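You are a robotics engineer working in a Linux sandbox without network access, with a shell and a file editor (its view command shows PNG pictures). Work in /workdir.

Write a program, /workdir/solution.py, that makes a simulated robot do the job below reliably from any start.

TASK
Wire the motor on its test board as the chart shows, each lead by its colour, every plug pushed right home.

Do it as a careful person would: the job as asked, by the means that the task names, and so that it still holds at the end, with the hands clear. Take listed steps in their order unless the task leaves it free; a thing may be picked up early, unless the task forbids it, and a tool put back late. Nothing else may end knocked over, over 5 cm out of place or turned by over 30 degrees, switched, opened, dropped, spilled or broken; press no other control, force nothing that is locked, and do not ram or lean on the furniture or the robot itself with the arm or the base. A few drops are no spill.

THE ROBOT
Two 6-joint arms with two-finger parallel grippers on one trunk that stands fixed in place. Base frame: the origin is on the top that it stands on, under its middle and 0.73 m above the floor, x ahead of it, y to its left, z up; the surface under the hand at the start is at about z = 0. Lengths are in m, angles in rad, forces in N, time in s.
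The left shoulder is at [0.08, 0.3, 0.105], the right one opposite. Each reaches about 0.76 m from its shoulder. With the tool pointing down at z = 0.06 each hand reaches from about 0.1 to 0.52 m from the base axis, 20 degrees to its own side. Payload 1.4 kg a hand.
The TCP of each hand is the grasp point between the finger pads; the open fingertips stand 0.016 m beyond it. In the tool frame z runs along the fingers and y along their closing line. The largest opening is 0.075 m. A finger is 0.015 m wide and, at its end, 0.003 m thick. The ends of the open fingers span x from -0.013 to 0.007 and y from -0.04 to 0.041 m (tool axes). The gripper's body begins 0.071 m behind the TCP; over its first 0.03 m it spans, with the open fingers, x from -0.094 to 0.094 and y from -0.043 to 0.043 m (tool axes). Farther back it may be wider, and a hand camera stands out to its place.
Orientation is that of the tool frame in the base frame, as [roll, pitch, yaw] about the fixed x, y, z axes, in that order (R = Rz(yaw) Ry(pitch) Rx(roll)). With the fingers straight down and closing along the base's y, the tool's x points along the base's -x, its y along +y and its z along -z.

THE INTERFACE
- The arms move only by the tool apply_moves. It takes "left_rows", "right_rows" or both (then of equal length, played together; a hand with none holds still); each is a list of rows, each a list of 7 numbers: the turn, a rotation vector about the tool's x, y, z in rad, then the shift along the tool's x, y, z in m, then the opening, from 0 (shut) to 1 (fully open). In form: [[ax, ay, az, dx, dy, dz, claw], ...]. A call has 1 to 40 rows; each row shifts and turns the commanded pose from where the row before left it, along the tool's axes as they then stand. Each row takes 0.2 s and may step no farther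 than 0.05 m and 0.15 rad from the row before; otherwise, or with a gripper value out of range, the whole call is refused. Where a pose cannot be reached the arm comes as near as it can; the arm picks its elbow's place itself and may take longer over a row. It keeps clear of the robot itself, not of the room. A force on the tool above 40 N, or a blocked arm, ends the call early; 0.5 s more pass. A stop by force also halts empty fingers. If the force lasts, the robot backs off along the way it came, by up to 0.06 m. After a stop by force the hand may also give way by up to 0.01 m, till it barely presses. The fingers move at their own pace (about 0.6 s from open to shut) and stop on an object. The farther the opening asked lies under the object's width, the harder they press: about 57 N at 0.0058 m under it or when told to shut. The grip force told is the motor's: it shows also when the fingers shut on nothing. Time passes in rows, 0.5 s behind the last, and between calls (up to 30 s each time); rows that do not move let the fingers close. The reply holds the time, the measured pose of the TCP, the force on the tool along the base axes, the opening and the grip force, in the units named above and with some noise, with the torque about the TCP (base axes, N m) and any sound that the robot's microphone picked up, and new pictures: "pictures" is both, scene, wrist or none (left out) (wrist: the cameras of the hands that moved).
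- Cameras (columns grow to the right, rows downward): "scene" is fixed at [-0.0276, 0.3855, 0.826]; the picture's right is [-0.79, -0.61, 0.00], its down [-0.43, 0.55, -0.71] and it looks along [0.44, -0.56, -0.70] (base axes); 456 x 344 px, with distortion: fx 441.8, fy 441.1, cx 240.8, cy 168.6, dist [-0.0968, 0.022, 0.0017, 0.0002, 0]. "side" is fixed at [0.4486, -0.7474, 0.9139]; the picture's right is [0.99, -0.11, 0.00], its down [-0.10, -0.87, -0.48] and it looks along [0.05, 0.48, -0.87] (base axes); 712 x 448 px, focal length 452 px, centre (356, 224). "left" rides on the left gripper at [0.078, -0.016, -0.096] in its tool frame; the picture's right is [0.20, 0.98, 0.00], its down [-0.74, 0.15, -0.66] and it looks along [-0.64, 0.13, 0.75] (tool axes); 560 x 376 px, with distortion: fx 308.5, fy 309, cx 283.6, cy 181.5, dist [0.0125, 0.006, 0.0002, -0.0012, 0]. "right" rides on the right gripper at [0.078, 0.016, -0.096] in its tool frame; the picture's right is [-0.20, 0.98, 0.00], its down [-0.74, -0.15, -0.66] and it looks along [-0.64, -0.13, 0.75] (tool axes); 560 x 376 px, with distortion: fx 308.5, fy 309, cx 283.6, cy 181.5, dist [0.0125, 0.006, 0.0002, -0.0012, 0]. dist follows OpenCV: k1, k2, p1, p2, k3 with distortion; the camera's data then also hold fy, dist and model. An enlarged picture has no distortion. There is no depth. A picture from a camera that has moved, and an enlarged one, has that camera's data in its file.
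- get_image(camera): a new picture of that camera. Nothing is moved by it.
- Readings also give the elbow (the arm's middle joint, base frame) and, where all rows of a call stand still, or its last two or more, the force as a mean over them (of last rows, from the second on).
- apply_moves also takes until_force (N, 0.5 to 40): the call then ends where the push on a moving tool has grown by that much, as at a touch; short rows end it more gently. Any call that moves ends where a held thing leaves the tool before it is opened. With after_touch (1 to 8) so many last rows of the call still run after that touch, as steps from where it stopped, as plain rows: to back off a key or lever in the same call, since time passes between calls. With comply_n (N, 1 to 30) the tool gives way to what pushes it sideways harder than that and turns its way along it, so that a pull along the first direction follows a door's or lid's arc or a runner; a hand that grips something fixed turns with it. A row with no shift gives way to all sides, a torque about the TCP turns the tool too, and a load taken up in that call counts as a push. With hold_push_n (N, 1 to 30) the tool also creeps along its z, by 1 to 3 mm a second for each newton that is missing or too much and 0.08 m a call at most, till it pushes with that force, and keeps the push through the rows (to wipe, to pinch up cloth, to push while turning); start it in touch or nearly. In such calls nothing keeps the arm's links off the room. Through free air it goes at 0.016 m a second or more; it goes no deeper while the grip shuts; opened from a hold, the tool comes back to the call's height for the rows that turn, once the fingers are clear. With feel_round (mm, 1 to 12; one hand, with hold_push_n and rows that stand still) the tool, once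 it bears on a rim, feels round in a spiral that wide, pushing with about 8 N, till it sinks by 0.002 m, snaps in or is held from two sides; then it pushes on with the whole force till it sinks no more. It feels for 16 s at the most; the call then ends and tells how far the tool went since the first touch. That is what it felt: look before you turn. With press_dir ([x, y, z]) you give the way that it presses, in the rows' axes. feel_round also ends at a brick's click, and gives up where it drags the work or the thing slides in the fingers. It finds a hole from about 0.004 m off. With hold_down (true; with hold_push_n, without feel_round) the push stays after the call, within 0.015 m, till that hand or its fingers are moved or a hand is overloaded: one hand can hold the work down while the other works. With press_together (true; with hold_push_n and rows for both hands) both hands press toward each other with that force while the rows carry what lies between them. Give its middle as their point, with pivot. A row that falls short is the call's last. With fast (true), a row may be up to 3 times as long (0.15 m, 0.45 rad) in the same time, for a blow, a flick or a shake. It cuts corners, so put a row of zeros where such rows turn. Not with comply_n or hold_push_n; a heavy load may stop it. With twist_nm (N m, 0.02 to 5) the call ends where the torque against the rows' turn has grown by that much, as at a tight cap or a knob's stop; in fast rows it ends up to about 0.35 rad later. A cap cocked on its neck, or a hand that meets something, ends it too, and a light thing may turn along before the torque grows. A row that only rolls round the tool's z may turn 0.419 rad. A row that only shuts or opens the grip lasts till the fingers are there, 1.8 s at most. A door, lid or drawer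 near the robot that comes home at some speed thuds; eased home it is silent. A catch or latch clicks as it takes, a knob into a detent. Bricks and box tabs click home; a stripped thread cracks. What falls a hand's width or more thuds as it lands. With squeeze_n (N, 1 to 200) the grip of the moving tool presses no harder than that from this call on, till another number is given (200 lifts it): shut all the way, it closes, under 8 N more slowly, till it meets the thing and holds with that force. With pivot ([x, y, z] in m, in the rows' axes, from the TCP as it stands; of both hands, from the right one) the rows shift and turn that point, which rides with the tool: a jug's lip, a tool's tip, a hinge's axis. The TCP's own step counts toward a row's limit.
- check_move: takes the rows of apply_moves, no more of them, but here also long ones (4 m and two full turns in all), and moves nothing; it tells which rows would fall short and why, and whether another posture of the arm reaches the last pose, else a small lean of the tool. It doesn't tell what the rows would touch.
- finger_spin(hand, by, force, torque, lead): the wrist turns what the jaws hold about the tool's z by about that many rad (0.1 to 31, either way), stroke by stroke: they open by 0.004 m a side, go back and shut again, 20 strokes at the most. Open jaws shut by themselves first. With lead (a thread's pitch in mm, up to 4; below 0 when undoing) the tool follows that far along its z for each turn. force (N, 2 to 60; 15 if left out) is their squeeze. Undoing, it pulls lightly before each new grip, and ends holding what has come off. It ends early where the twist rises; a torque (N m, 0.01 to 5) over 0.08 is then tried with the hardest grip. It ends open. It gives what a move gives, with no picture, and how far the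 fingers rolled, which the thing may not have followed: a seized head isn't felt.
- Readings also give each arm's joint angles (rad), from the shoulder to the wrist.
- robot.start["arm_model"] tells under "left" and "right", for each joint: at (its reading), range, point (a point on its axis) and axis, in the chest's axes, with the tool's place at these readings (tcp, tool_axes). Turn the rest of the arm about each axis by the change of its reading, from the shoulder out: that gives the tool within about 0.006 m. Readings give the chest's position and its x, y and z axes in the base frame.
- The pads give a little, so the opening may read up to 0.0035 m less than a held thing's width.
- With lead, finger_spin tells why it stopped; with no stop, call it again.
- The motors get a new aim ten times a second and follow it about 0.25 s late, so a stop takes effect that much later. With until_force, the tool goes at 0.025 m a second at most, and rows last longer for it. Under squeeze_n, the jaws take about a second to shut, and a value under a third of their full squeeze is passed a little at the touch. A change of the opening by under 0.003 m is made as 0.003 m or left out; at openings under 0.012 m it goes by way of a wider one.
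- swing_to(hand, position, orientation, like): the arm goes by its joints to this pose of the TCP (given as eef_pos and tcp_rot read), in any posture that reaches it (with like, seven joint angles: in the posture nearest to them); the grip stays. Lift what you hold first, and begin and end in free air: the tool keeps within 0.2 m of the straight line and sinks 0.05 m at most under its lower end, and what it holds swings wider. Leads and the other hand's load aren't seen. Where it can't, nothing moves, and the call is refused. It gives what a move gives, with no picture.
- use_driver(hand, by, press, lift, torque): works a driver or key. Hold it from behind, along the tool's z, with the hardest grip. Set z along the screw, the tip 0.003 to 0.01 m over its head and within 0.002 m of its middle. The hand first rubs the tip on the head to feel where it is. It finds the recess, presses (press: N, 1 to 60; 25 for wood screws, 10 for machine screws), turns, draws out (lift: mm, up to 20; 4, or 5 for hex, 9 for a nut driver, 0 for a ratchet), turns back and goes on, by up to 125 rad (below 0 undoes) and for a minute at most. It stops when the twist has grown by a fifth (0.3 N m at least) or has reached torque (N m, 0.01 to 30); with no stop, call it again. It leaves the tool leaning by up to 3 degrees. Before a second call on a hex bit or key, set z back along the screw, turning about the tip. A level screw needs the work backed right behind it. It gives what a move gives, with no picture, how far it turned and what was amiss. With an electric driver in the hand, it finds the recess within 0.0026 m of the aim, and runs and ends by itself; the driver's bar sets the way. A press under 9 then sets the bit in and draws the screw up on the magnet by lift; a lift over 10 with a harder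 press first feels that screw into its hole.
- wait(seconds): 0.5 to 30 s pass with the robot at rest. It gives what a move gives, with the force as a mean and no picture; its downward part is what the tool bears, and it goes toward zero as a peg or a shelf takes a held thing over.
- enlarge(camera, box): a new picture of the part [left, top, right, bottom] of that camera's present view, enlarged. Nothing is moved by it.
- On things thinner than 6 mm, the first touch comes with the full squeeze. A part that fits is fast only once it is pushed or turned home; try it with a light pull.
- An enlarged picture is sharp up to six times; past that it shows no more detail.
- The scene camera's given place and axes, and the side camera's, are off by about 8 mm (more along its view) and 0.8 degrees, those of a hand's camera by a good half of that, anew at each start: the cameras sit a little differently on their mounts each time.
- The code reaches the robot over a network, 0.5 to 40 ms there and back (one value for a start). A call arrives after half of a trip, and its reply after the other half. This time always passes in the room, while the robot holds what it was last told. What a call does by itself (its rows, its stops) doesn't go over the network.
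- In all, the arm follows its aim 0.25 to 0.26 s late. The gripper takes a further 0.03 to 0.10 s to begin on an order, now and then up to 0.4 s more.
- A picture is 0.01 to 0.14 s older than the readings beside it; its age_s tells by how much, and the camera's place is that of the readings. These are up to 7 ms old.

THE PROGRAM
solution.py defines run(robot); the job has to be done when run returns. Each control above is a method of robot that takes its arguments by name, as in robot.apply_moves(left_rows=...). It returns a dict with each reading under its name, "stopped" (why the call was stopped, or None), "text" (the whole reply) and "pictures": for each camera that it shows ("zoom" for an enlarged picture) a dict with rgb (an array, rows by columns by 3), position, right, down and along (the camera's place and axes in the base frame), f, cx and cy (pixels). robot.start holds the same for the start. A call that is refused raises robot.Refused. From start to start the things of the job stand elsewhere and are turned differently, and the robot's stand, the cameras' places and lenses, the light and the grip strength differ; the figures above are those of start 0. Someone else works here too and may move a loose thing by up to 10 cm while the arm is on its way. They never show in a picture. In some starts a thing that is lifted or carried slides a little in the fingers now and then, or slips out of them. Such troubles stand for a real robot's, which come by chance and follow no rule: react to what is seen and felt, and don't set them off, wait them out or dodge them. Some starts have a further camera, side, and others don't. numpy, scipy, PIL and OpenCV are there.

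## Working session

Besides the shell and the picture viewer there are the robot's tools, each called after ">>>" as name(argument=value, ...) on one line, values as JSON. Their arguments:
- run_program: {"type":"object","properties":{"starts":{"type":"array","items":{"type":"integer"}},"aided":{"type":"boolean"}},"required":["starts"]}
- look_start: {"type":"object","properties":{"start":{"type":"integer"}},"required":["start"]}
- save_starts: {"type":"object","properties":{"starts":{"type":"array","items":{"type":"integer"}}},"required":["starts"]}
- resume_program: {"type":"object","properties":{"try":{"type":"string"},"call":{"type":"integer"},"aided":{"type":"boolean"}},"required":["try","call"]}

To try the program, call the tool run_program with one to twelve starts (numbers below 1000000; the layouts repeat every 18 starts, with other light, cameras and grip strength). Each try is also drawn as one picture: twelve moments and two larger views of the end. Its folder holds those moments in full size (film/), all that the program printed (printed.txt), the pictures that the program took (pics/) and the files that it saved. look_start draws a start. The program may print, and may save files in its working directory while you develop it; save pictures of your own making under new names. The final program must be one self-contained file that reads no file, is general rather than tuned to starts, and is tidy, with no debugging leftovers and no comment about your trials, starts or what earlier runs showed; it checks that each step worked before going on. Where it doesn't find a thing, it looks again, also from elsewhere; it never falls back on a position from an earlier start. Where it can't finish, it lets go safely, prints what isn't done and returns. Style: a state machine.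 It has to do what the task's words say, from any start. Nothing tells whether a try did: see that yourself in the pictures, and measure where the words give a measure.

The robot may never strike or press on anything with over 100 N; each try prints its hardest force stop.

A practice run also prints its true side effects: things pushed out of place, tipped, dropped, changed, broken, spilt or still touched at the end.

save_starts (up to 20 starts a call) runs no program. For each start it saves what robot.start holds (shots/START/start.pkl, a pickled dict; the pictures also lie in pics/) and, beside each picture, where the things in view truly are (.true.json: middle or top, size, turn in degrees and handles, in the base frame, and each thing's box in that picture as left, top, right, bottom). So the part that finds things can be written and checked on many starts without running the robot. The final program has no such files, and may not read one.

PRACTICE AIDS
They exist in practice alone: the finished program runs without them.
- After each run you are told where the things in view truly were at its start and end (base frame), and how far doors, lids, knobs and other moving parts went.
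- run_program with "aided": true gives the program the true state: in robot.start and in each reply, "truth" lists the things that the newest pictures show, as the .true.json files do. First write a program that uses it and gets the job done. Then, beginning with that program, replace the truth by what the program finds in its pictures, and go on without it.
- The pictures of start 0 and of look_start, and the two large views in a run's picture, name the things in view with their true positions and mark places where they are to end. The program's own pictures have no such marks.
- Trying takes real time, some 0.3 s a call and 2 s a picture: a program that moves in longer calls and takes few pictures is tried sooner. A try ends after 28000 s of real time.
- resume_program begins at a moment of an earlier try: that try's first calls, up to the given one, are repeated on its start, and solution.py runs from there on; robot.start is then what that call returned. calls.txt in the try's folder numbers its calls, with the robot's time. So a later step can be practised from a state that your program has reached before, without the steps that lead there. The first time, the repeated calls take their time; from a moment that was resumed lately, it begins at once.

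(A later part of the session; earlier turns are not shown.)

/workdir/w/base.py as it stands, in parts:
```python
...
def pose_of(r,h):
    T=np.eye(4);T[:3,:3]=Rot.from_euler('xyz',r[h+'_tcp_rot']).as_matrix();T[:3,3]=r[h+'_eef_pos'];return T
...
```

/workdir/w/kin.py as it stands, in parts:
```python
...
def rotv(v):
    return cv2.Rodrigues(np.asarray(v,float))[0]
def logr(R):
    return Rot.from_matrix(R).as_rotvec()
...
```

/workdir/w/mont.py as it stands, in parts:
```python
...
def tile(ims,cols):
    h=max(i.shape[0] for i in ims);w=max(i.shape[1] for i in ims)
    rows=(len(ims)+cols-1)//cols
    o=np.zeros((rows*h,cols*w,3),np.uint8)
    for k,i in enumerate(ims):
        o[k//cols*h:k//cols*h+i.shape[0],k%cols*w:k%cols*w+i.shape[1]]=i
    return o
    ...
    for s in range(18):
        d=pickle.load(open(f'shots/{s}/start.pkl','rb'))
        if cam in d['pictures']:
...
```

View /workdir/w/a.png

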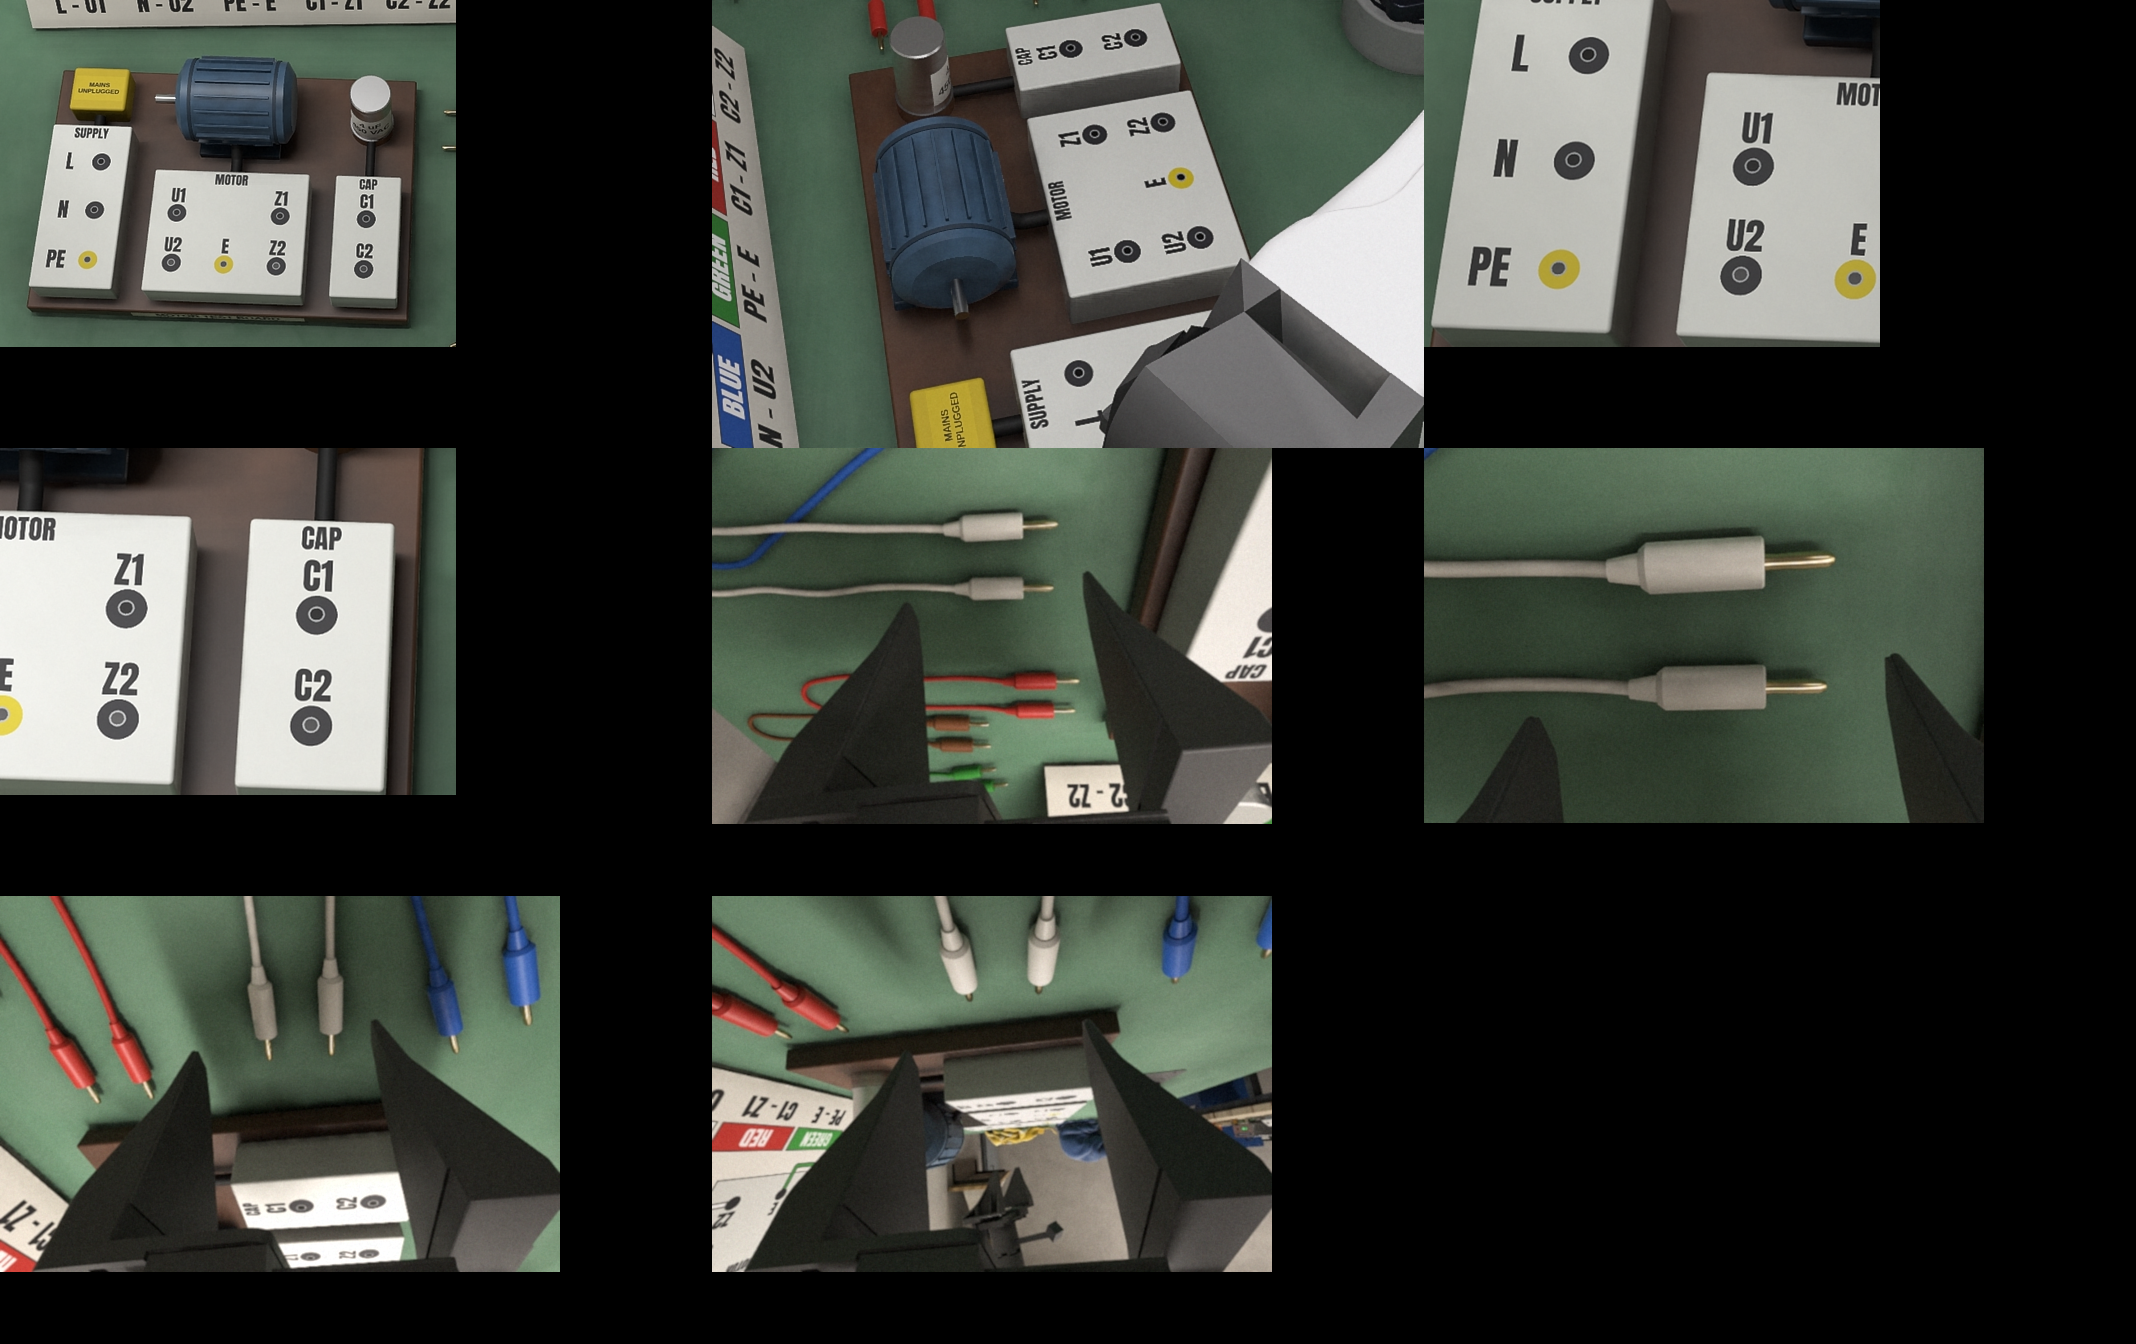

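```bash
cd /workdir; cat > w/ba.py <<'E'
import sys,pickle;sys.path.insert(0,'w')
from kin import *
from scipy.optimize import least_squares
np.set_printoptions(precision=1,suppress=True,linewidth=150)
L=pickle.load(open('runs/004_start13/log.pkl','rb'))
a,b=L[0]['pictures']['zoom'],L[1]['pictures']['zoom']
A=dict(L=(101,161),N=(94,209.5),PE=(87,259.5),U1=(177,212.5),U2=(171,262),E=(223.5,264),Z1=(280,215.5),Z2=(276,266),C1=(366,218),C2=(363.5,269),
 b_bl=(64,71),b_br=(416,82),b_fr=(408,321),b_fl=(27,305),s_bl=(53,124),s_br=(131,127),s_fr=(111,289),s_fl=(30,286),m_bl=(156,170),m_br=(309,175),m_fr=(302,295),m_fl=(142,290),c_bl=(336,176),c_br=(401,178),c_fr=(397,298),c_fl=(329.5,296),cap=(370,94),y_bl=(74,69),y_br=(128,70),y_fr=(124,111),y_fl=(70,109),shaft=(155,99))
B=dict(L=(1078,373),U1=(1127,251),U2=(1200,237),E=(1180.5,177.5),Z1=(1094.5,134),Z2=(1162.5,122),C1=(1070.5,48),C2=(1135.5,37),b_br=(850,74),s_br=(1011,350),m_bl=(1069,293),m_br=(1027,120),m_fr=(1192,91),c_bl=(1019,91),c_br=(1006,29),c_fr=(1160,3),c_fl=(1180,62),cap=(917,37),y_br=(911,388),y_fr=(984,378),shaft=(962,316))
B={k:(u-712,v) for k,(u,v) in B.items()}
def ray(p,uv):
    return p['right']*(uv[0]-p['cx'])/p['f']+p['down']*(uv[1]-p['cy'])/p['f']+p['along']
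def tob(P): d=P-[0.292,0.136,0];return np.array([-d[1],d[0],d[2]])*1000
for k in A:
    ra=ray(a,A[k])
    if k in B:
        rb=ray(b,B[k]);t=np.linalg.lstsq(np.c_[ra,-rb],b['position']-a['position'],rcond=None)[0]
        print(k,tob(a['position']+t[0]*ra),tob(b['position']+t[1]*rb))
# PnP of scene from the board plate corners
K=np.array([[a['f'],0,a['cx']],[0,a['f'],a['cy']],[0,0,1]])
for hb,hs in((0.016,0.046),):
    O=np.array([[-.165,.115,hb],[.165,.115,hb],[.165,-.115,hb],[-.165,-.115,hb]])
    ok,rv,tv=cv2.solvePnP(O,np.array([A[k] for k in('b_bl','b_br','b_fr','b_fl')],float),K,None)
    R=rotv(rv).T;c=-R@tv.ravel();print(c*1000,tob(a['position']))
    for k in A:
        d=R@np.linalg.solve(K,[*A[k],1]);h=hb if k[:2]=='b_' else hs
        print(k,(c+d*(h-c[2])/d[2])*1000,end='; ')
E
python3 w/ba.py
```

```text
L [-115.1    5.9   43.1] [-107.4   18.1   45.9]
U1 [-43.8 -40.1  41.9] [-36.  -27.9  44.7]
U2 [-44.4 -85.4  42.4] [-36.4 -73.1  44.6]
E [  0.4 -85.8  41.9] [  8.4 -73.3  44.5]
Z1 [ 45.6 -40.5  41.9] [ 53.  -28.6  45.3]
Z2 [ 45.2 -86.3  41.4] [ 53.1 -73.7  44.4]
C1 [120.2 -40.8  41.7] [127.1 -29.2  45.6]
C2 [119.8 -86.9  41.3] [127.4 -74.6  44.8]
b_br [160.1 108.4   7.9] [166.  119.2  13.4]
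s_br [-92.5  39.6  42.5] [-85.   51.8  45.9]
m_bl [-65.8  -1.4  43.3] [-57.3  12.2  46.8]
m_br [68.3 -0.9 39.1] [75.5 11.  43.3]
m_fr [  68.6 -110.7   39.4] [  75.5 -100.    41.8]
c_bl [92.1 -1.3 39.3] [99.7 11.5 44. ]
c_br [149.4  -1.5  38.9] [155.9   9.8  43.4]
c_fr [ 149.1 -111.2   39.2] [156.2 -99.7  42.4]
c_fl [  92.  -111.3   40.5] [100.1 -98.5  43.6]
cap [120.9  60.6  77.8] [127.1  71.8  82.9]
y_br [-102.1   97.3   40.4] [-94.6 109.9  44.7]
y_fr [-102.2   57.9   36.5] [-95.2  69.4  39.8]
shaft [-71.5  63.   52.6] [-63.9  75.6  56.7]
[ 164.3 -392.2 1000.6] [ 165.3 -389.3  998.2]
L [-110.2   11.2   46. ]; N [-110.2  -34.7   46. ]; PE [-110.1  -80.4   46. ]; U1 [-38.2 -34.7  46. ]; U2 [-38.5 -79.9  46. ]; E [  6.4 -80.   46. ]; Z1 [ 51.1 -34.   46. ]; Z2 [ 51.2 -80.1  46. ]; C1 [125.7 -33.5  46. ]; C2 [125.8 -80.   46. ]; b_bl [-165.4  114.    16. ]; b_br [164.8 115.6  16. ]; b_fr [ 165.3 -115.9   16. ]; b_fl [-164.9 -113.9   16. ]; s_bl [-157.5   45.3   46. ]; s_br [-87.8  45.1  46. ]; s_fr [ -86.4 -105.8   46. ]; s_fl [-154.9 -105.7   46. ]; m_bl [-60.9   4.5  46. ]; m_br [73.8  4.9 46. ]; m_fr [  75. -105.   46.]; m_fl [ -60.2 -105.7   46. ]; c_bl [97.5  4.9 46. ]; c_br [154.7   5.2  46. ]; c_fr [ 155.3 -104.6   46. ]; c_fl [  98.3 -105.    46. ]; cap [123.6  86.4  46. ]; y_bl [-146.5  101.    46. ]; y_br [-97.5 102.   46. ]; y_fr [-96.   60.6  46. ]; y_fl [-144.5   60.7   46. ]; shaft [-69.6  73.7  46. ]; 
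```

```bash
cd /workdir; cat > w/vis.py <<'E'
import numpy as np, cv2
from scipy import ndimage as ndi
from kin import rotv, logr, Rot
TOP=0.046
SOCK=dict(L=(-.110,.010),N=(-.110,-.035),PE=(-.110,-.080),U1=(-.038,-.035),U2=(-.038,-.080),E=(.007,-.080),Z1=(.052,-.035),Z2=(.052,-.080),C1=(.126,-.035),C2=(.126,-.080))
BLOCKS=[(-.156,-.087,-.105,.045),(-.060,.075,-.105,.005),(.098,.155,-.105,.005)]
DISC=0.0085
def inv(T):
    o=np.eye(4);o[:3,:3]=T[:3,:3].T;o[:3,3]=-T[:3,:3].T@T[:3,3];return o
def ap(T,P): return np.asarray(P)@T[:3,:3].T+T[:3,3]
def tw(x):
    T=np.eye(4);T[:3,:3]=rotv(x[3:6]);T[:3,3]=x[:3];return T
def flat(x,y,yaw,z=0.):
    return tw([x,y,z,0,0,yaw])
class View:
    def __init__(s,p):
        s.rgb=np.asarray(p['rgb']).astype(np.float32);s.h,s.w=s.rgb.shape[:2]
        s.fx=p['f'];s.fy=p.get('fy',p['f']);s.cx,s.cy=p['cx'],p['cy'];s.d=np.array(p.get('dist',np.zeros(5)),float)
        s.T=np.eye(4);s.T[:3,:3]=Rot.from_matrix(np.c_[p['right'],p['down'],p['along']]).as_matrix();s.T[:3,3]=p['position']
    def px(s,P):
        z=np.maximum(P[...,2],1e-3);x=np.clip(P[...,0]/z,-1.6,1.6);y=np.clip(P[...,1]/z,-1.6,1.6);r=x*x+y*y;k1,k2,p1,p2,k3=s.d
        g=1+r*(k1+r*(k2+r*k3))
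        return np.stack([s.cx+s.fx*(x*g+2*p1*x*y+p2*(r+2*x*x)),s.cy+s.fy*(y*g+p1*(r+2*y*y)+2*p2*x*y)],-1)
    def ray(s,uv):
        uv=np.asarray(uv,float);K=np.array([[s.fx,0,s.cx],[0,s.fy,s.cy],[0,0,1]])
        n=cv2.undistortPoints(uv.reshape(-1,1,2),K,s.d).reshape(uv.shape)
        return np.concatenate([n,np.ones(uv.shape[:-1]+(1,))],-1)
    def sample(s,uv,im=None):
        im=s.rgb if im is None else im
        m=uv.astype(np.float32)
        return cv2.remap(im,m[...,0],m[...,1],cv2.INTER_LINEAR,borderMode=cv2.BORDER_CONSTANT,borderValue=(np.nan,)*4)
def grid(x0,x1,y0,y1,res,z):
    X,Y=np.meshgrid(np.arange(x0,x1,res),np.arange(y0,y1,res));return np.stack([X,Y,np.full_like(X,z)],-1)
def disc_map(b,res):
    def k(r0,r1):
        n=int(r1/res)+1;X,Y=np.meshgrid(np.arange(-n,n+1)*res,np.arange(-n,n+1)*res);r=np.hypot(X,Y);return ((r>=r0)&(r<=r1)).astype(np.float32),np.arctan2(Y,X)
    ki,_=k(0.003,0.007);ko,an=k(0.009,0.012)
    ins=cv2.filter2D(b,-1,ki/ki.sum())
    outs=[]
    for i in range(6):
        kk=ko*(np.cos(an-i*np.pi/3)>0.86);outs.append(cv2.filter2D(b,-1,kk/kk.sum()))
    out=np.sort(outs,0)[1]
    return np.clip((out-ins)/(out+ins+20),0,0.4)
def coarse(v,CB,span=0.04,turn=8,res=0.0015):
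    G=grid(-.22,.22,-.17,.1,res,TOP);b=np.nan_to_num(v.sample(v.px(ap(CB,G)))[...,2])
    D=cv2.GaussianBlur(cv2.dilate(disc_map(b,res),np.ones((3,3))),(0,0),1.5)
    S=np.array(list(SOCK.values()));best=(-1,)
    o=np.arange(-span,span,res);X,Y=np.meshgrid(o,o)
    for a in np.radians(np.arange(-turn,turn+.1,1)):
        P=S@np.array([[np.cos(a),np.sin(a)],[-np.sin(a),np.cos(a)]])
        sc=sum(cv2.remap(D,((X+p[0]+.22)/res).astype('f4'),((Y+p[1]+.17)/res).astype('f4'),cv2.INTER_LINEAR) for p in P)-0.2*(X*X+Y*Y)/span**2
        i=np.unravel_index(sc.argmax(),sc.shape)
        if sc[i]>best[0]:best=(sc[i],X[i],Y[i],a)
    return CB@flat(*best[1:]),best[0]
def model_edges():
    P=[];N=[];I=[]
    a=np.arange(20)*np.pi/10;c=np.c_[np.cos(a),np.sin(a)]
    for k,s in enumerate(SOCK.values()):
        P+=list(np.array(s)+DISC*c);N+=list(c);I+=[k]*20
    for k,(x0,x1,y0,y1) in enumerate(BLOCKS):
        for j,(p,q,n) in enumerate((((x0,y0),(x0,y1),(1,0)),((x1,y0),(x1,y1),(-1,0)),((x0,y0),(x1,y0),(0,1)),((x0,y1),(x1,y1),(0,-1)))):
            p,q=np.array(p),np.array(q);m=int(np.linalg.norm(q-p)/0.008)
            for t in (np.arange(m)+.5)/m:P.append(p+t*(q-p));N.append(n);I.append(10+4*k+j)
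    return np.c_[P,np.full(len(P),TOP)],np.c_[N,np.zeros(len(N))],np.array(I)
EP,EN,EI=model_edges()
def edges(v,CB,reach):
    t=np.linspace(-reach-.0015,reach+.0015,41)
    uv=v.px(ap(CB,EP[:,None]+EN[:,None]*t[None,:,None]))
    b=v.sample(uv)[...,2];ok=np.isfinite(b).all(1);b=np.nan_to_num(b)
    st=t[1]-t[0];w=max(1,int(round(.001/st)))
    g=ndi.gaussian_filter1d(b,w*.6,axis=1,order=1);g[:,:w+1]=0;g[:,-w-1:]=0
    i=np.clip(g.argmax(1),1,39);n=np.arange(len(i))
    lo,hi=b[n,np.clip(i-2*w,0,40)],b[n,np.clip(i+2*w,0,40)]
    con=(hi-lo)/(hi+lo+10)
    white=np.percentile(hi[ok&(con>.2)],70) if (ok&(con>.2)).any() else 255
    ok&=(con>np.where(EI<10,.2,.08))&(hi>.6*white)
    a,c,d=g[n,i-1],g[n,i],g[n,i+1];off=t[i]+st*np.clip(.5*(a-d)/np.minimum(a-2*c+d,-1e-6),-1,1)
    return off,ok
def refine(v,CB,prior=None):
    prior=CB if prior is None else prior
    for reach in (.004,.003,.002,.0015):
        off,ok=edges(v,CB,reach)
        if ok.sum()<10:return CB,None,ok
        Q=ap(CB,EP+EN*off[:,None])[ok];Q/=Q[:,2:];P,N=EP[ok],EN[ok]
        Tn=np.c_[-N[:,1],N[:,0],N[:,2]]
        base=np.where(EI[ok]<10,1,.3)
        for it in range(5):
            X=ap(CB,P);tg=Tn@CB[:3,:3].T;m=np.cross(Q,tg);m/=np.linalg.norm(m,axis=1)[:,None]
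            e=(X*m).sum(1);J=np.c_[m,np.cross(X,m)]
            sig=np.maximum(X[:,2]/v.fx*.6,.0002)
            w=base/sig**2/(1+(e/(sig*max(1,reach/.0015)*1.5))**2)**2
            D=CB@inv(prior);x0=np.r_[D[:3,3],logr(D[:3,:3])];W=np.diag(1/np.array([.03]*3+[.1]*3)**2)
            CB=tw(-np.linalg.solve(J.T@(J*w[:,None])+W,J.T@(w*e)+W@x0))@CB
    off,ok=edges(v,CB,.0015)
    return CB,off,ok
E
cat > w/b2.py <<'E'
import sys,pickle;sys.path.insert(0,'w')
from vis import *;from base import pose_of;from mont import tile
np.set_printoptions(precision=1,suppress=True,linewidth=170)
L=pickle.load(open('runs/003_start2/log.pkl','rb'));B=flat(.269,.165,np.radians(-82))
ims=[];O=[];res=[]
for k,r in enumerate(L):
    h=r['hand'];v=View(r['pictures'][h]);CB0=inv(v.T)@B
    CB,sc=coarse(v,CB0);CB,off,ok=refine(v,CB)
    T=pose_of(r,h);M=inv(T)@v.T;Tt=B@inv(CB)@inv(M)
    good=ok&(np.abs(off)<.0007)
    print(k,h,round(sc,2),good[EI<10].sum(),'tcp err',(Tt[:3,3]-T[:3,3])*1000,'rot(base)',np.degrees(logr(Tt[:3,:3]@T[:3,:3].T)),'rot(tool)',np.degrees(logr(T[:3,:3].T@Tt[:3,:3])),np.array(r[h+'_joint angles'])[[0,1,3,4,5,6]])
    O.append(np.where(ok,off,np.nan));res.append((h,T,Tt,r[h+'_joint angles'],good[EI<10].sum()))
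    im=v.rgb[:,:,::-1].astype('uint8').copy()
    for p,g in zip(v.px(ap(CB,EP)),good):cv2.circle(im,(int(p[0]),int(p[1])),1,(0,255,0) if g else (0,0,255),-1)
    ims.append(cv2.resize(im,None,fx=.6,fy=.6,interpolation=cv2.INTER_AREA))
cv2.imwrite('w/a.png',tile(ims,5));pickle.dump(res,open('w/res.pkl','wb'))
O=np.array(O)*1000;m=np.nanmedian(O,0)
np.set_printoptions(precision=2)
for k,n in enumerate(SOCK):
    i=(EI==k)&np.isfinite(m);print(n,np.linalg.lstsq(np.c_[EN[i,:2],np.ones(i.sum())],m[i],rcond=None)[0],end=';')
print([round(float(np.nanmedian(m[EI==k])),2) for k in range(10,22)])
E
python3 w/b2.py 2>&1 | grep -v Warn
```

```text
0 right 0.61 99 tcp err [-2.7 15.4  5.8] rot(base) [ 3.4 -1.4  4.9] rot(tool) [-1.9 -3.6 -4.6] [1.1 0.6 0.8 1.5 1.6 0.1]
1 right 0.62 75 tcp err [-2.2 14.1  7.7] rot(base) [ 3.  -2.2  4.7] rot(tool) [-1.1 -3.7 -4.6] [ 1.1  0.5  1.1  1.2  1.6 -0. ]
2 right 0.58 64 tcp err [-8.8 11.1  7. ] rot(base) [ 1.9 -1.6  4.5] rot(tool) [-2.8 -2.3 -3.7] [1.2 0.5 1.1 1.2 1.8 0.7]
3 right 0.6 25 tcp err [ 1.3 36.  13.1] rot(base) [-2.8 -0.8  7.3] rot(tool) [-2.7  2.8 -6.8] [ 1.1  0.5  1.1  1.2  1.3 -0.6]
4 right 0.29 31 tcp err [-5.  12.   9.5] rot(base) [ 2.4 -2.7  5. ] rot(tool) [-1.8 -3.2 -4.9] [1.2 0.5 1.2 0.7 1.6 0. ]
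5 right 0.32 10 tcp err [-11.4 -18.6  -1.3] rot(base) [ 1.3  0.2 -6. ] rot(tool) [ 4.1 -1.2  4.5] [ 1.1  0.   2.1  0.2  1.5 -0. ]
6 right 0.64 36 tcp err [-8.9  7.3  4.9] rot(base) [ 3.7 -2.2  5.2] rot(tool) [-4.6 -2.2 -4.4] [1.  0.5 1.2 1.4 1.7 1. ]
7 right 0.62 35 tcp err [-5.2  6.8  2.9] rot(base) [ 4.6 -3.   4.9] rot(tool) [-4.8 -2.7 -4.8] [0.9 0.5 1.2 1.4 1.6 1. ]
8 right 1.11 86 tcp err [ 0.1 15.   3. ] rot(base) [ 3.5 -1.   4. ] rot(tool) [-1.1 -3.5 -3.9] [1.  0.6 1.1 1.5 1.6 0. ]
9 right 1.21 53 tcp err [-2.  30.   5.8] rot(base) [-0.8  1.7  6.1] rot(tool) [-1.8 -0.3 -6.1] [ 1.1  0.5  1.2  1.4  1.6 -1.1]
10 right 1.4 60 tcp err [-2.5 28.1  8.9] rot(base) [-0.4  0.9  5.3] rot(tool) [-0.8  0.2 -5.3] [ 1.1  0.5  1.2  1.5  1.6 -0.7]
11 right 1.01 38 tcp err [-2.3 28.6 10.2] rot(base) [-1.2 -0.2  4.3] rot(tool) [-1.   1.2 -4.2] [ 1.2  0.5  1.1  1.4  1.5 -0.5]
12 left 1.02 47 tcp err [ 1.7  1.4 -3.2] rot(base) [-0.2 -1.8  1.4] rot(tool) [-0.4 -1.7 -1.4] [ 0.4 -0.   1.6  1.5  1.6  0.1]
13 left 1.36 58 tcp err [ 0.5 -0.9 -3.3] rot(base) [-0.3 -1.9  1.8] rot(tool) [-1.  -1.7 -1.8] [ 0.6  0.   1.7  1.4  1.6 -0.1]
14 left 1.19 50 tcp err [-0.2 -2.3 -2.2] rot(base) [-0.6 -2.2  1.9] rot(tool) [-1.8 -1.4 -1.9] [ 0.7  0.   1.6  1.5  1.6 -0.5]
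15 left 1.41 57 tcp err [-1.1 -3.1 -3.4] rot(base) [-0.4 -2.9  1.5] rot(tool) [-2.6 -1.4 -1.5] [ 0.8  0.   1.9  1.3  1.6 -0.4]
16 left 1.87 77 tcp err [-0.3 -4.5 -2.6] rot(base) [-0.9 -2.1  1.6] rot(tool) [-2.3 -0.2 -1.6] [ 0.9 -0.1  1.9  1.2  1.6 -1. ]
17 left 1.06 37 tcp err [-4.2 -4.2 -0.5] rot(base) [-0.3 -2.4  1.9] rot(tool) [-2.2 -1.8 -1.2] [ 0.8 -0.2  2.   0.9  1.6 -0.1]
18 left 0.79 63 tcp err [-1.8 -3.1 -2.5] rot(base) [-1.3 -1.9  1.8] rot(tool) [ 0.9 -1.6 -2.2] [ 0.8 -0.1  2.   1.1  1.9  1. ]
19 left 1.29 70 tcp err [-1.   1.1 -3.6] rot(base) [-0.2 -2.6  1.3] rot(tool) [ 0.7 -2.5 -1.3] [ 0.4 -0.2  2.1  1.2  1.6  0.6]
20 left 1.04 41 tcp err [-1.3  4.  -3.6] rot(base) [ 0.6 -2.4  1.4] rot(tool) [ 1.5 -2.  -1.4] [ 0.  -0.3  2.2  1.3  1.6  0.9]
21 left 1.32 63 tcp err [ 0.4  0.2 -2.4] rot(base) [ 0.6 -1.9  2. ] rot(tool) [-0.9 -1.9 -1.9] [ 0.4 -0.1  1.8  1.4  1.6  0.2]
L [ 0.15  0.59 -0.52];N [ 0.17  0.12 -0.47];PE [ 0.05 -0.28 -0.34];U1 [ 0.2   0.27 -0.45];U2 [ 0.35 -0.06 -0.42];E [ 0.32 -0.23 -0.36];Z1 [ 0.09  0.34 -0.5 ];Z2 [ 0.13 -0.3  -0.47];C1 [ 0.59  0.31 -0.48];C2 [ 0.67 -0.24 -0.51];[-0.33, -0.46, 0.12, -0.01, -0.61, 0.5, -0.17, -0.0, -0.18, 0.29, -0.16, -0.11]
```

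View /workdir/w/a.png

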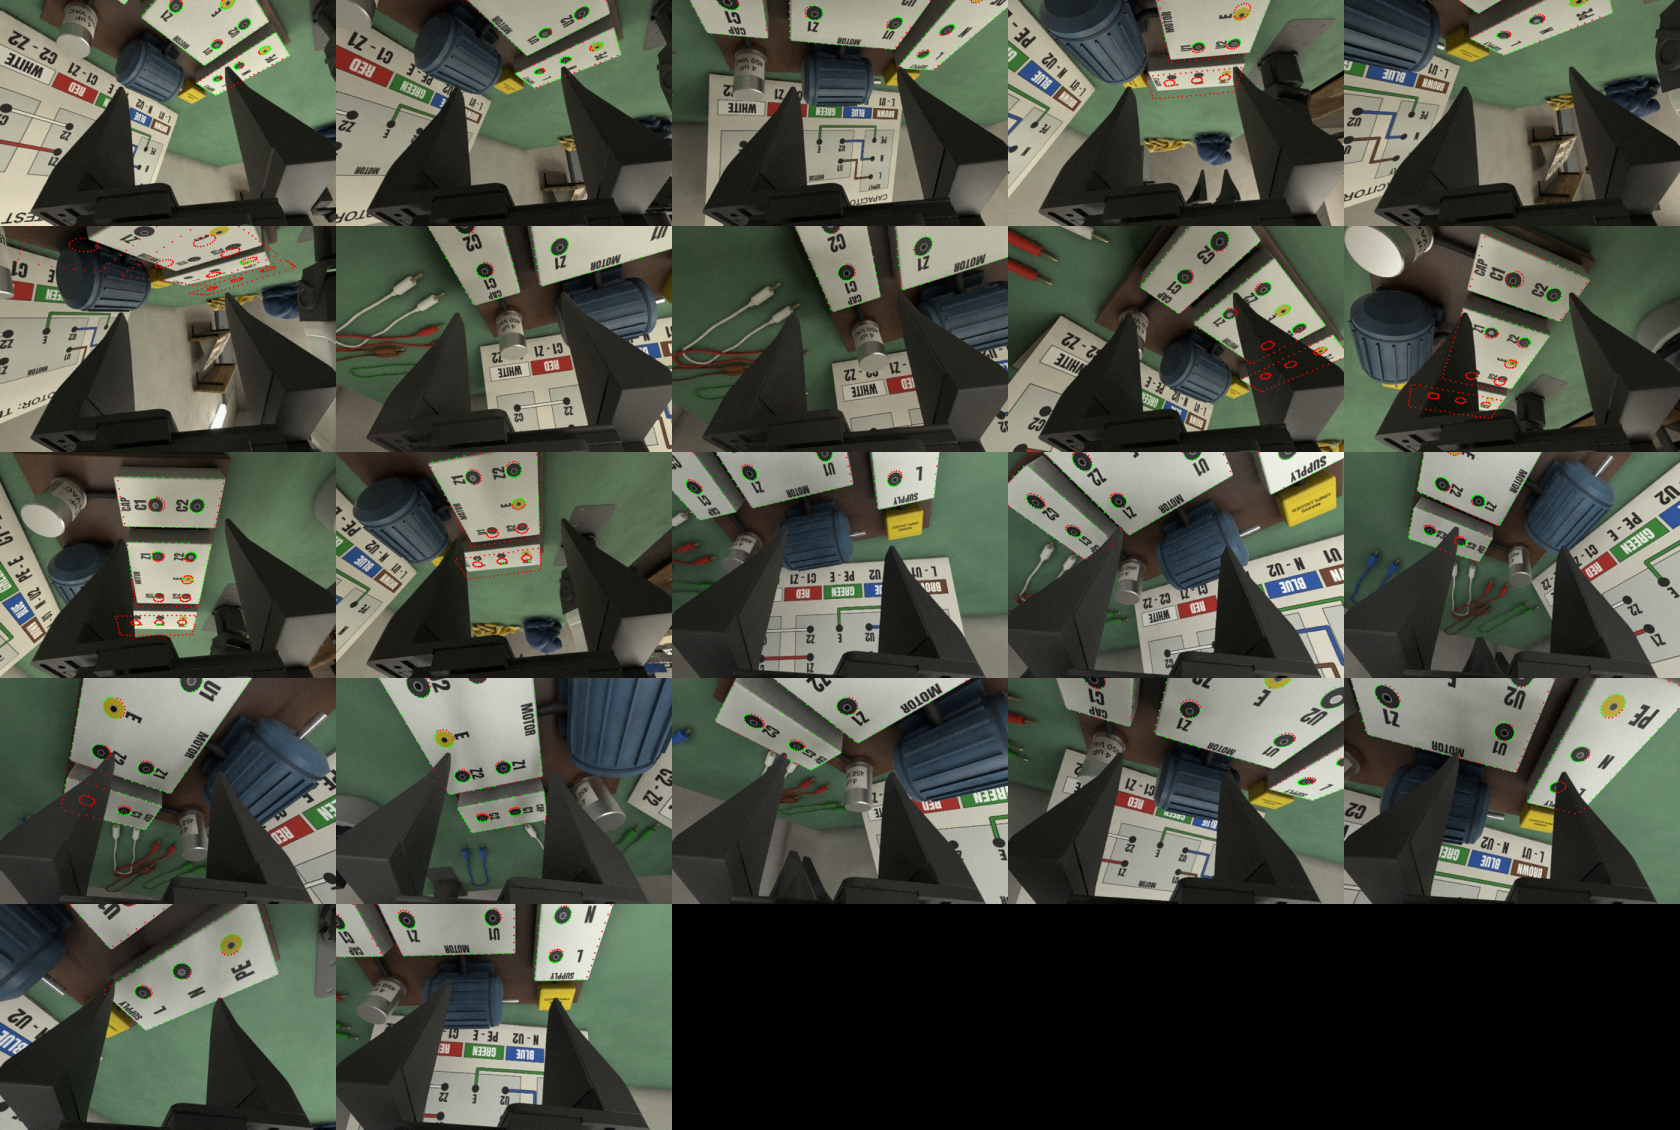

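```bash
cd /workdir; cat > w/c1.py <<'E'
import sys,pickle,json;sys.path.insert(0,'w')
from vis import *;from mont import tile
np.set_printoptions(precision=2,suppress=True,linewidth=170)
img=np.full((700,900,3),255,'uint8');ims=[]
col=dict(brown=(20,70,140),red=(0,0,255),blue=(255,0,0),green=(0,200,0),white=(128,128,128))
def ch(c):
    c=np.log(np.asarray(c,float)+4);return c[0]-c[1],c[2]-c[1]
def put(c,k,r=3):
    a,b=ch(c);cv2.circle(img,(int(400+a*220),int(350-b*220)),r,k,-1)
for s in range(18):
    d=pickle.load(open(f'shots/{s}/start.pkl','rb'))
    for cam in('scene','side','right'):
        im=d['pictures'][cam]['rgb']
        for t in json.load(open(f'shots/{s}/pics/000_{cam}.true.json'))['things']:
            if 'plug' in t['name']:
                l,tp,r,b=t['box']
                if min(l,tp)<2 or r>im.shape[1]-2 or b>im.shape[0]-2:continue
                put(im[(tp+b)//2,(l+r)//2],col[t['name'][:-5]],4 if cam=='right' else 2)
                put(im[tp,l],(0,0,0),1)
    ims.append(cv2.resize(d['pictures']['right']['rgb'][:,:,::-1],None,fx=.5,fy=.5,interpolation=cv2.INTER_AREA))
for a in np.arange(-1.5,2.1,.5):
    cv2.line(img,(int(400+a*220),0),(int(400+a*220),700),(220,220,220));cv2.line(img,(0,int(350-a*220)),(900,int(350-a*220)),(220,220,220))
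cv2.circle(img,(400,350),8,(0,0,0))
t=tile(ims,5)
cv2.imwrite('w/a.png',img);cv2.imwrite('w/b.png',t)
E
python3 w/c1.py
```

```text
Traceback (most recent call last):
  File "/workdir/w/c1.py", line 16, in <module>
    l,tp,r,b=t['box']
             ~^^^^^^^
KeyError: 'box'
```

View /workdir/w/a.png

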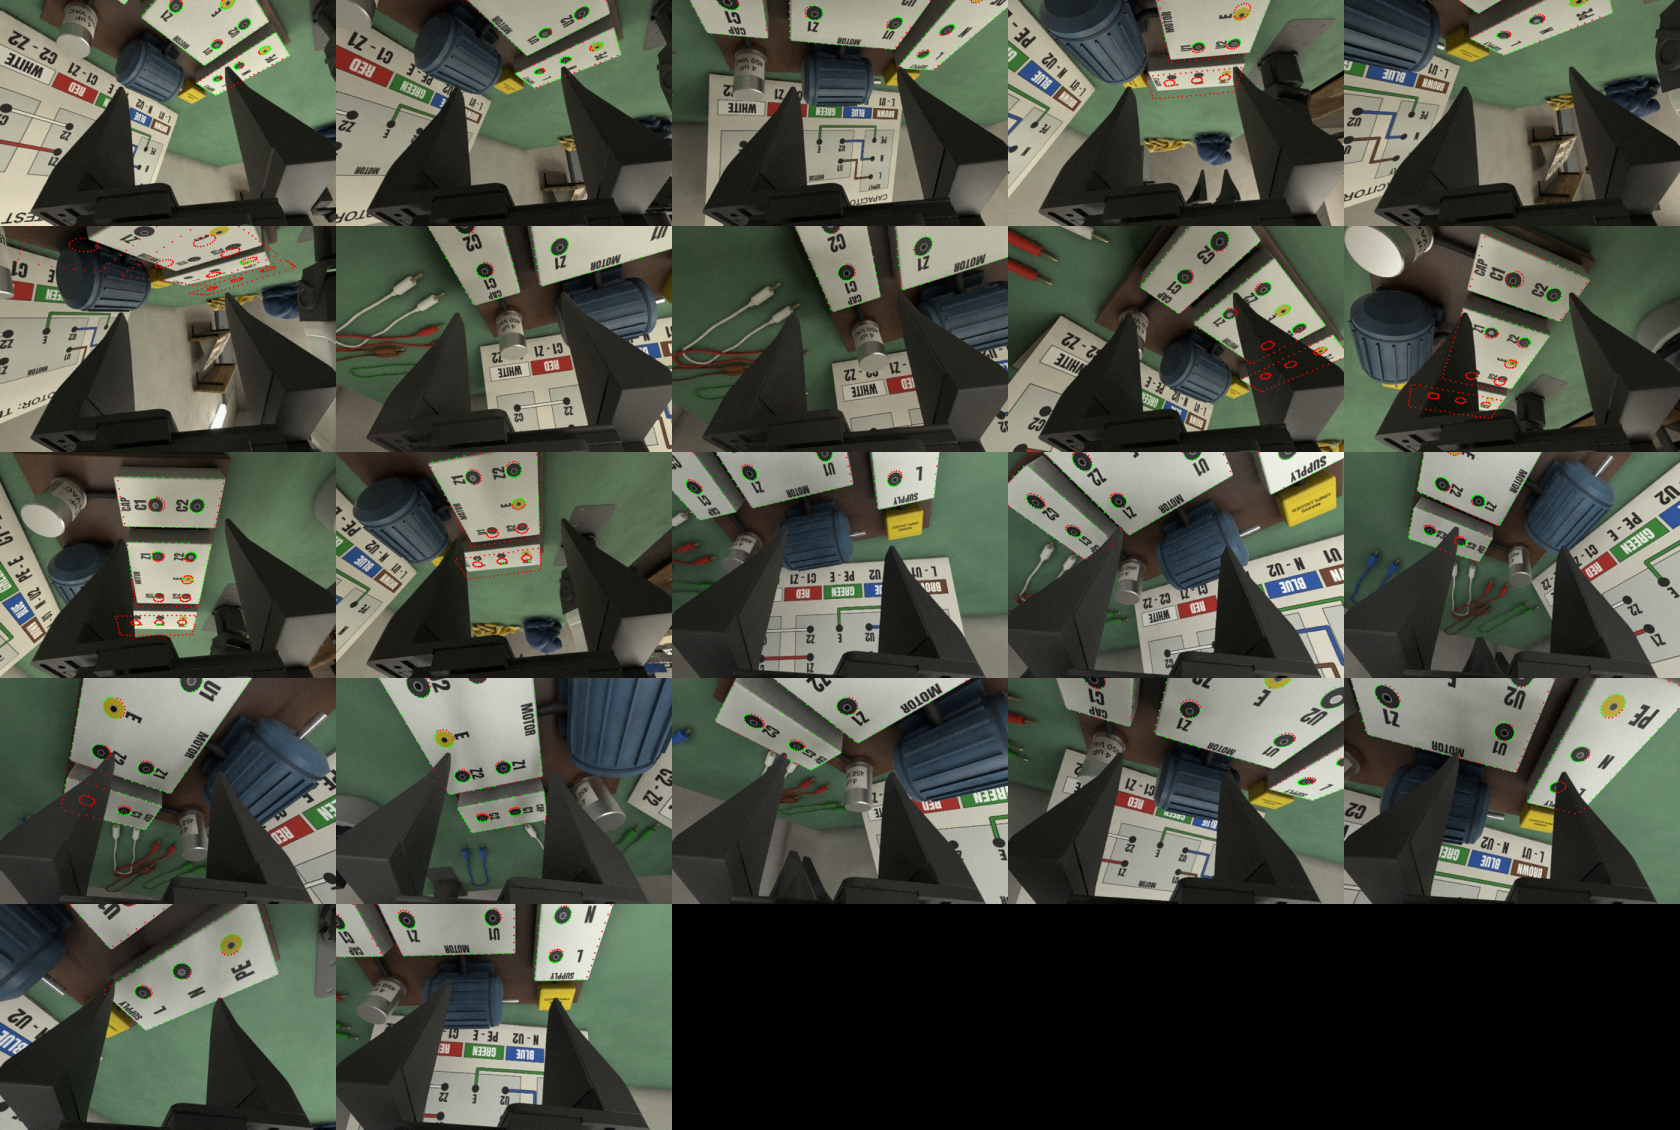

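View /workdir/w/b.png

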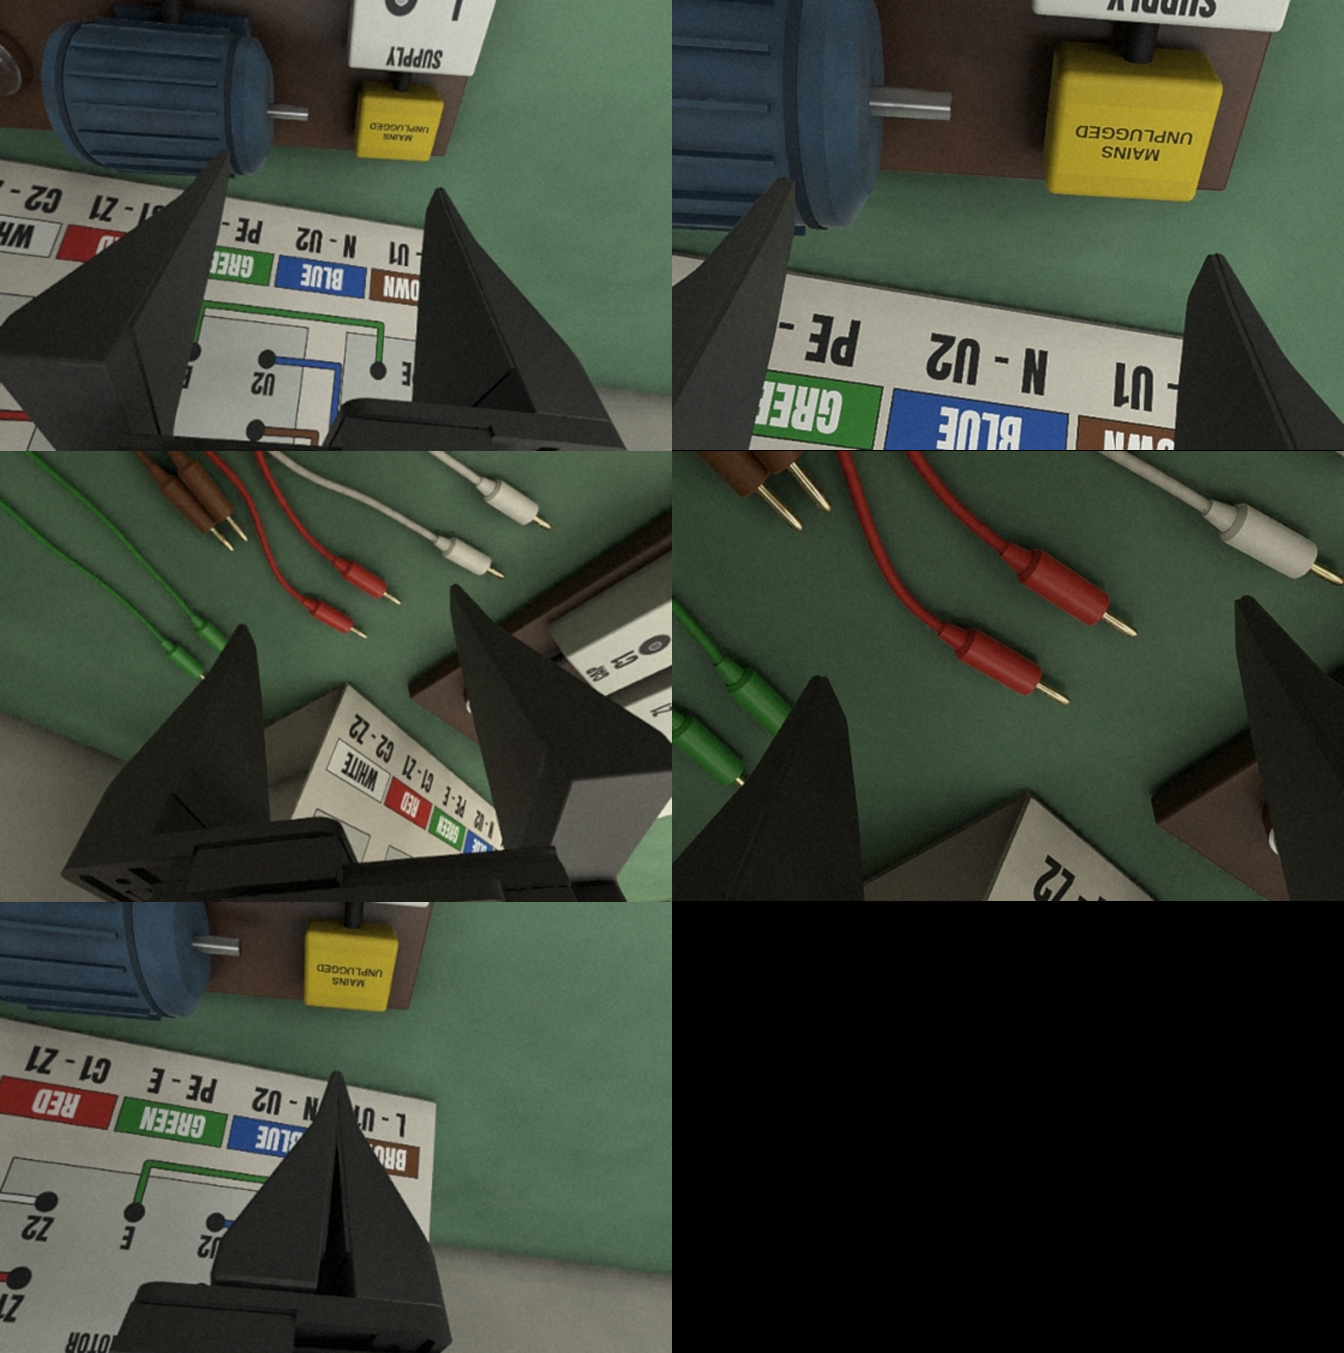

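```bash
cd /workdir; rm w/a.png w/b.png; sed -i "s/if 'plug' in t\['name'\]:/if 'plug' in t['name'] and 'box' in t:/" w/c1.py; python3 w/c1.py
```

```text
(no output)
```

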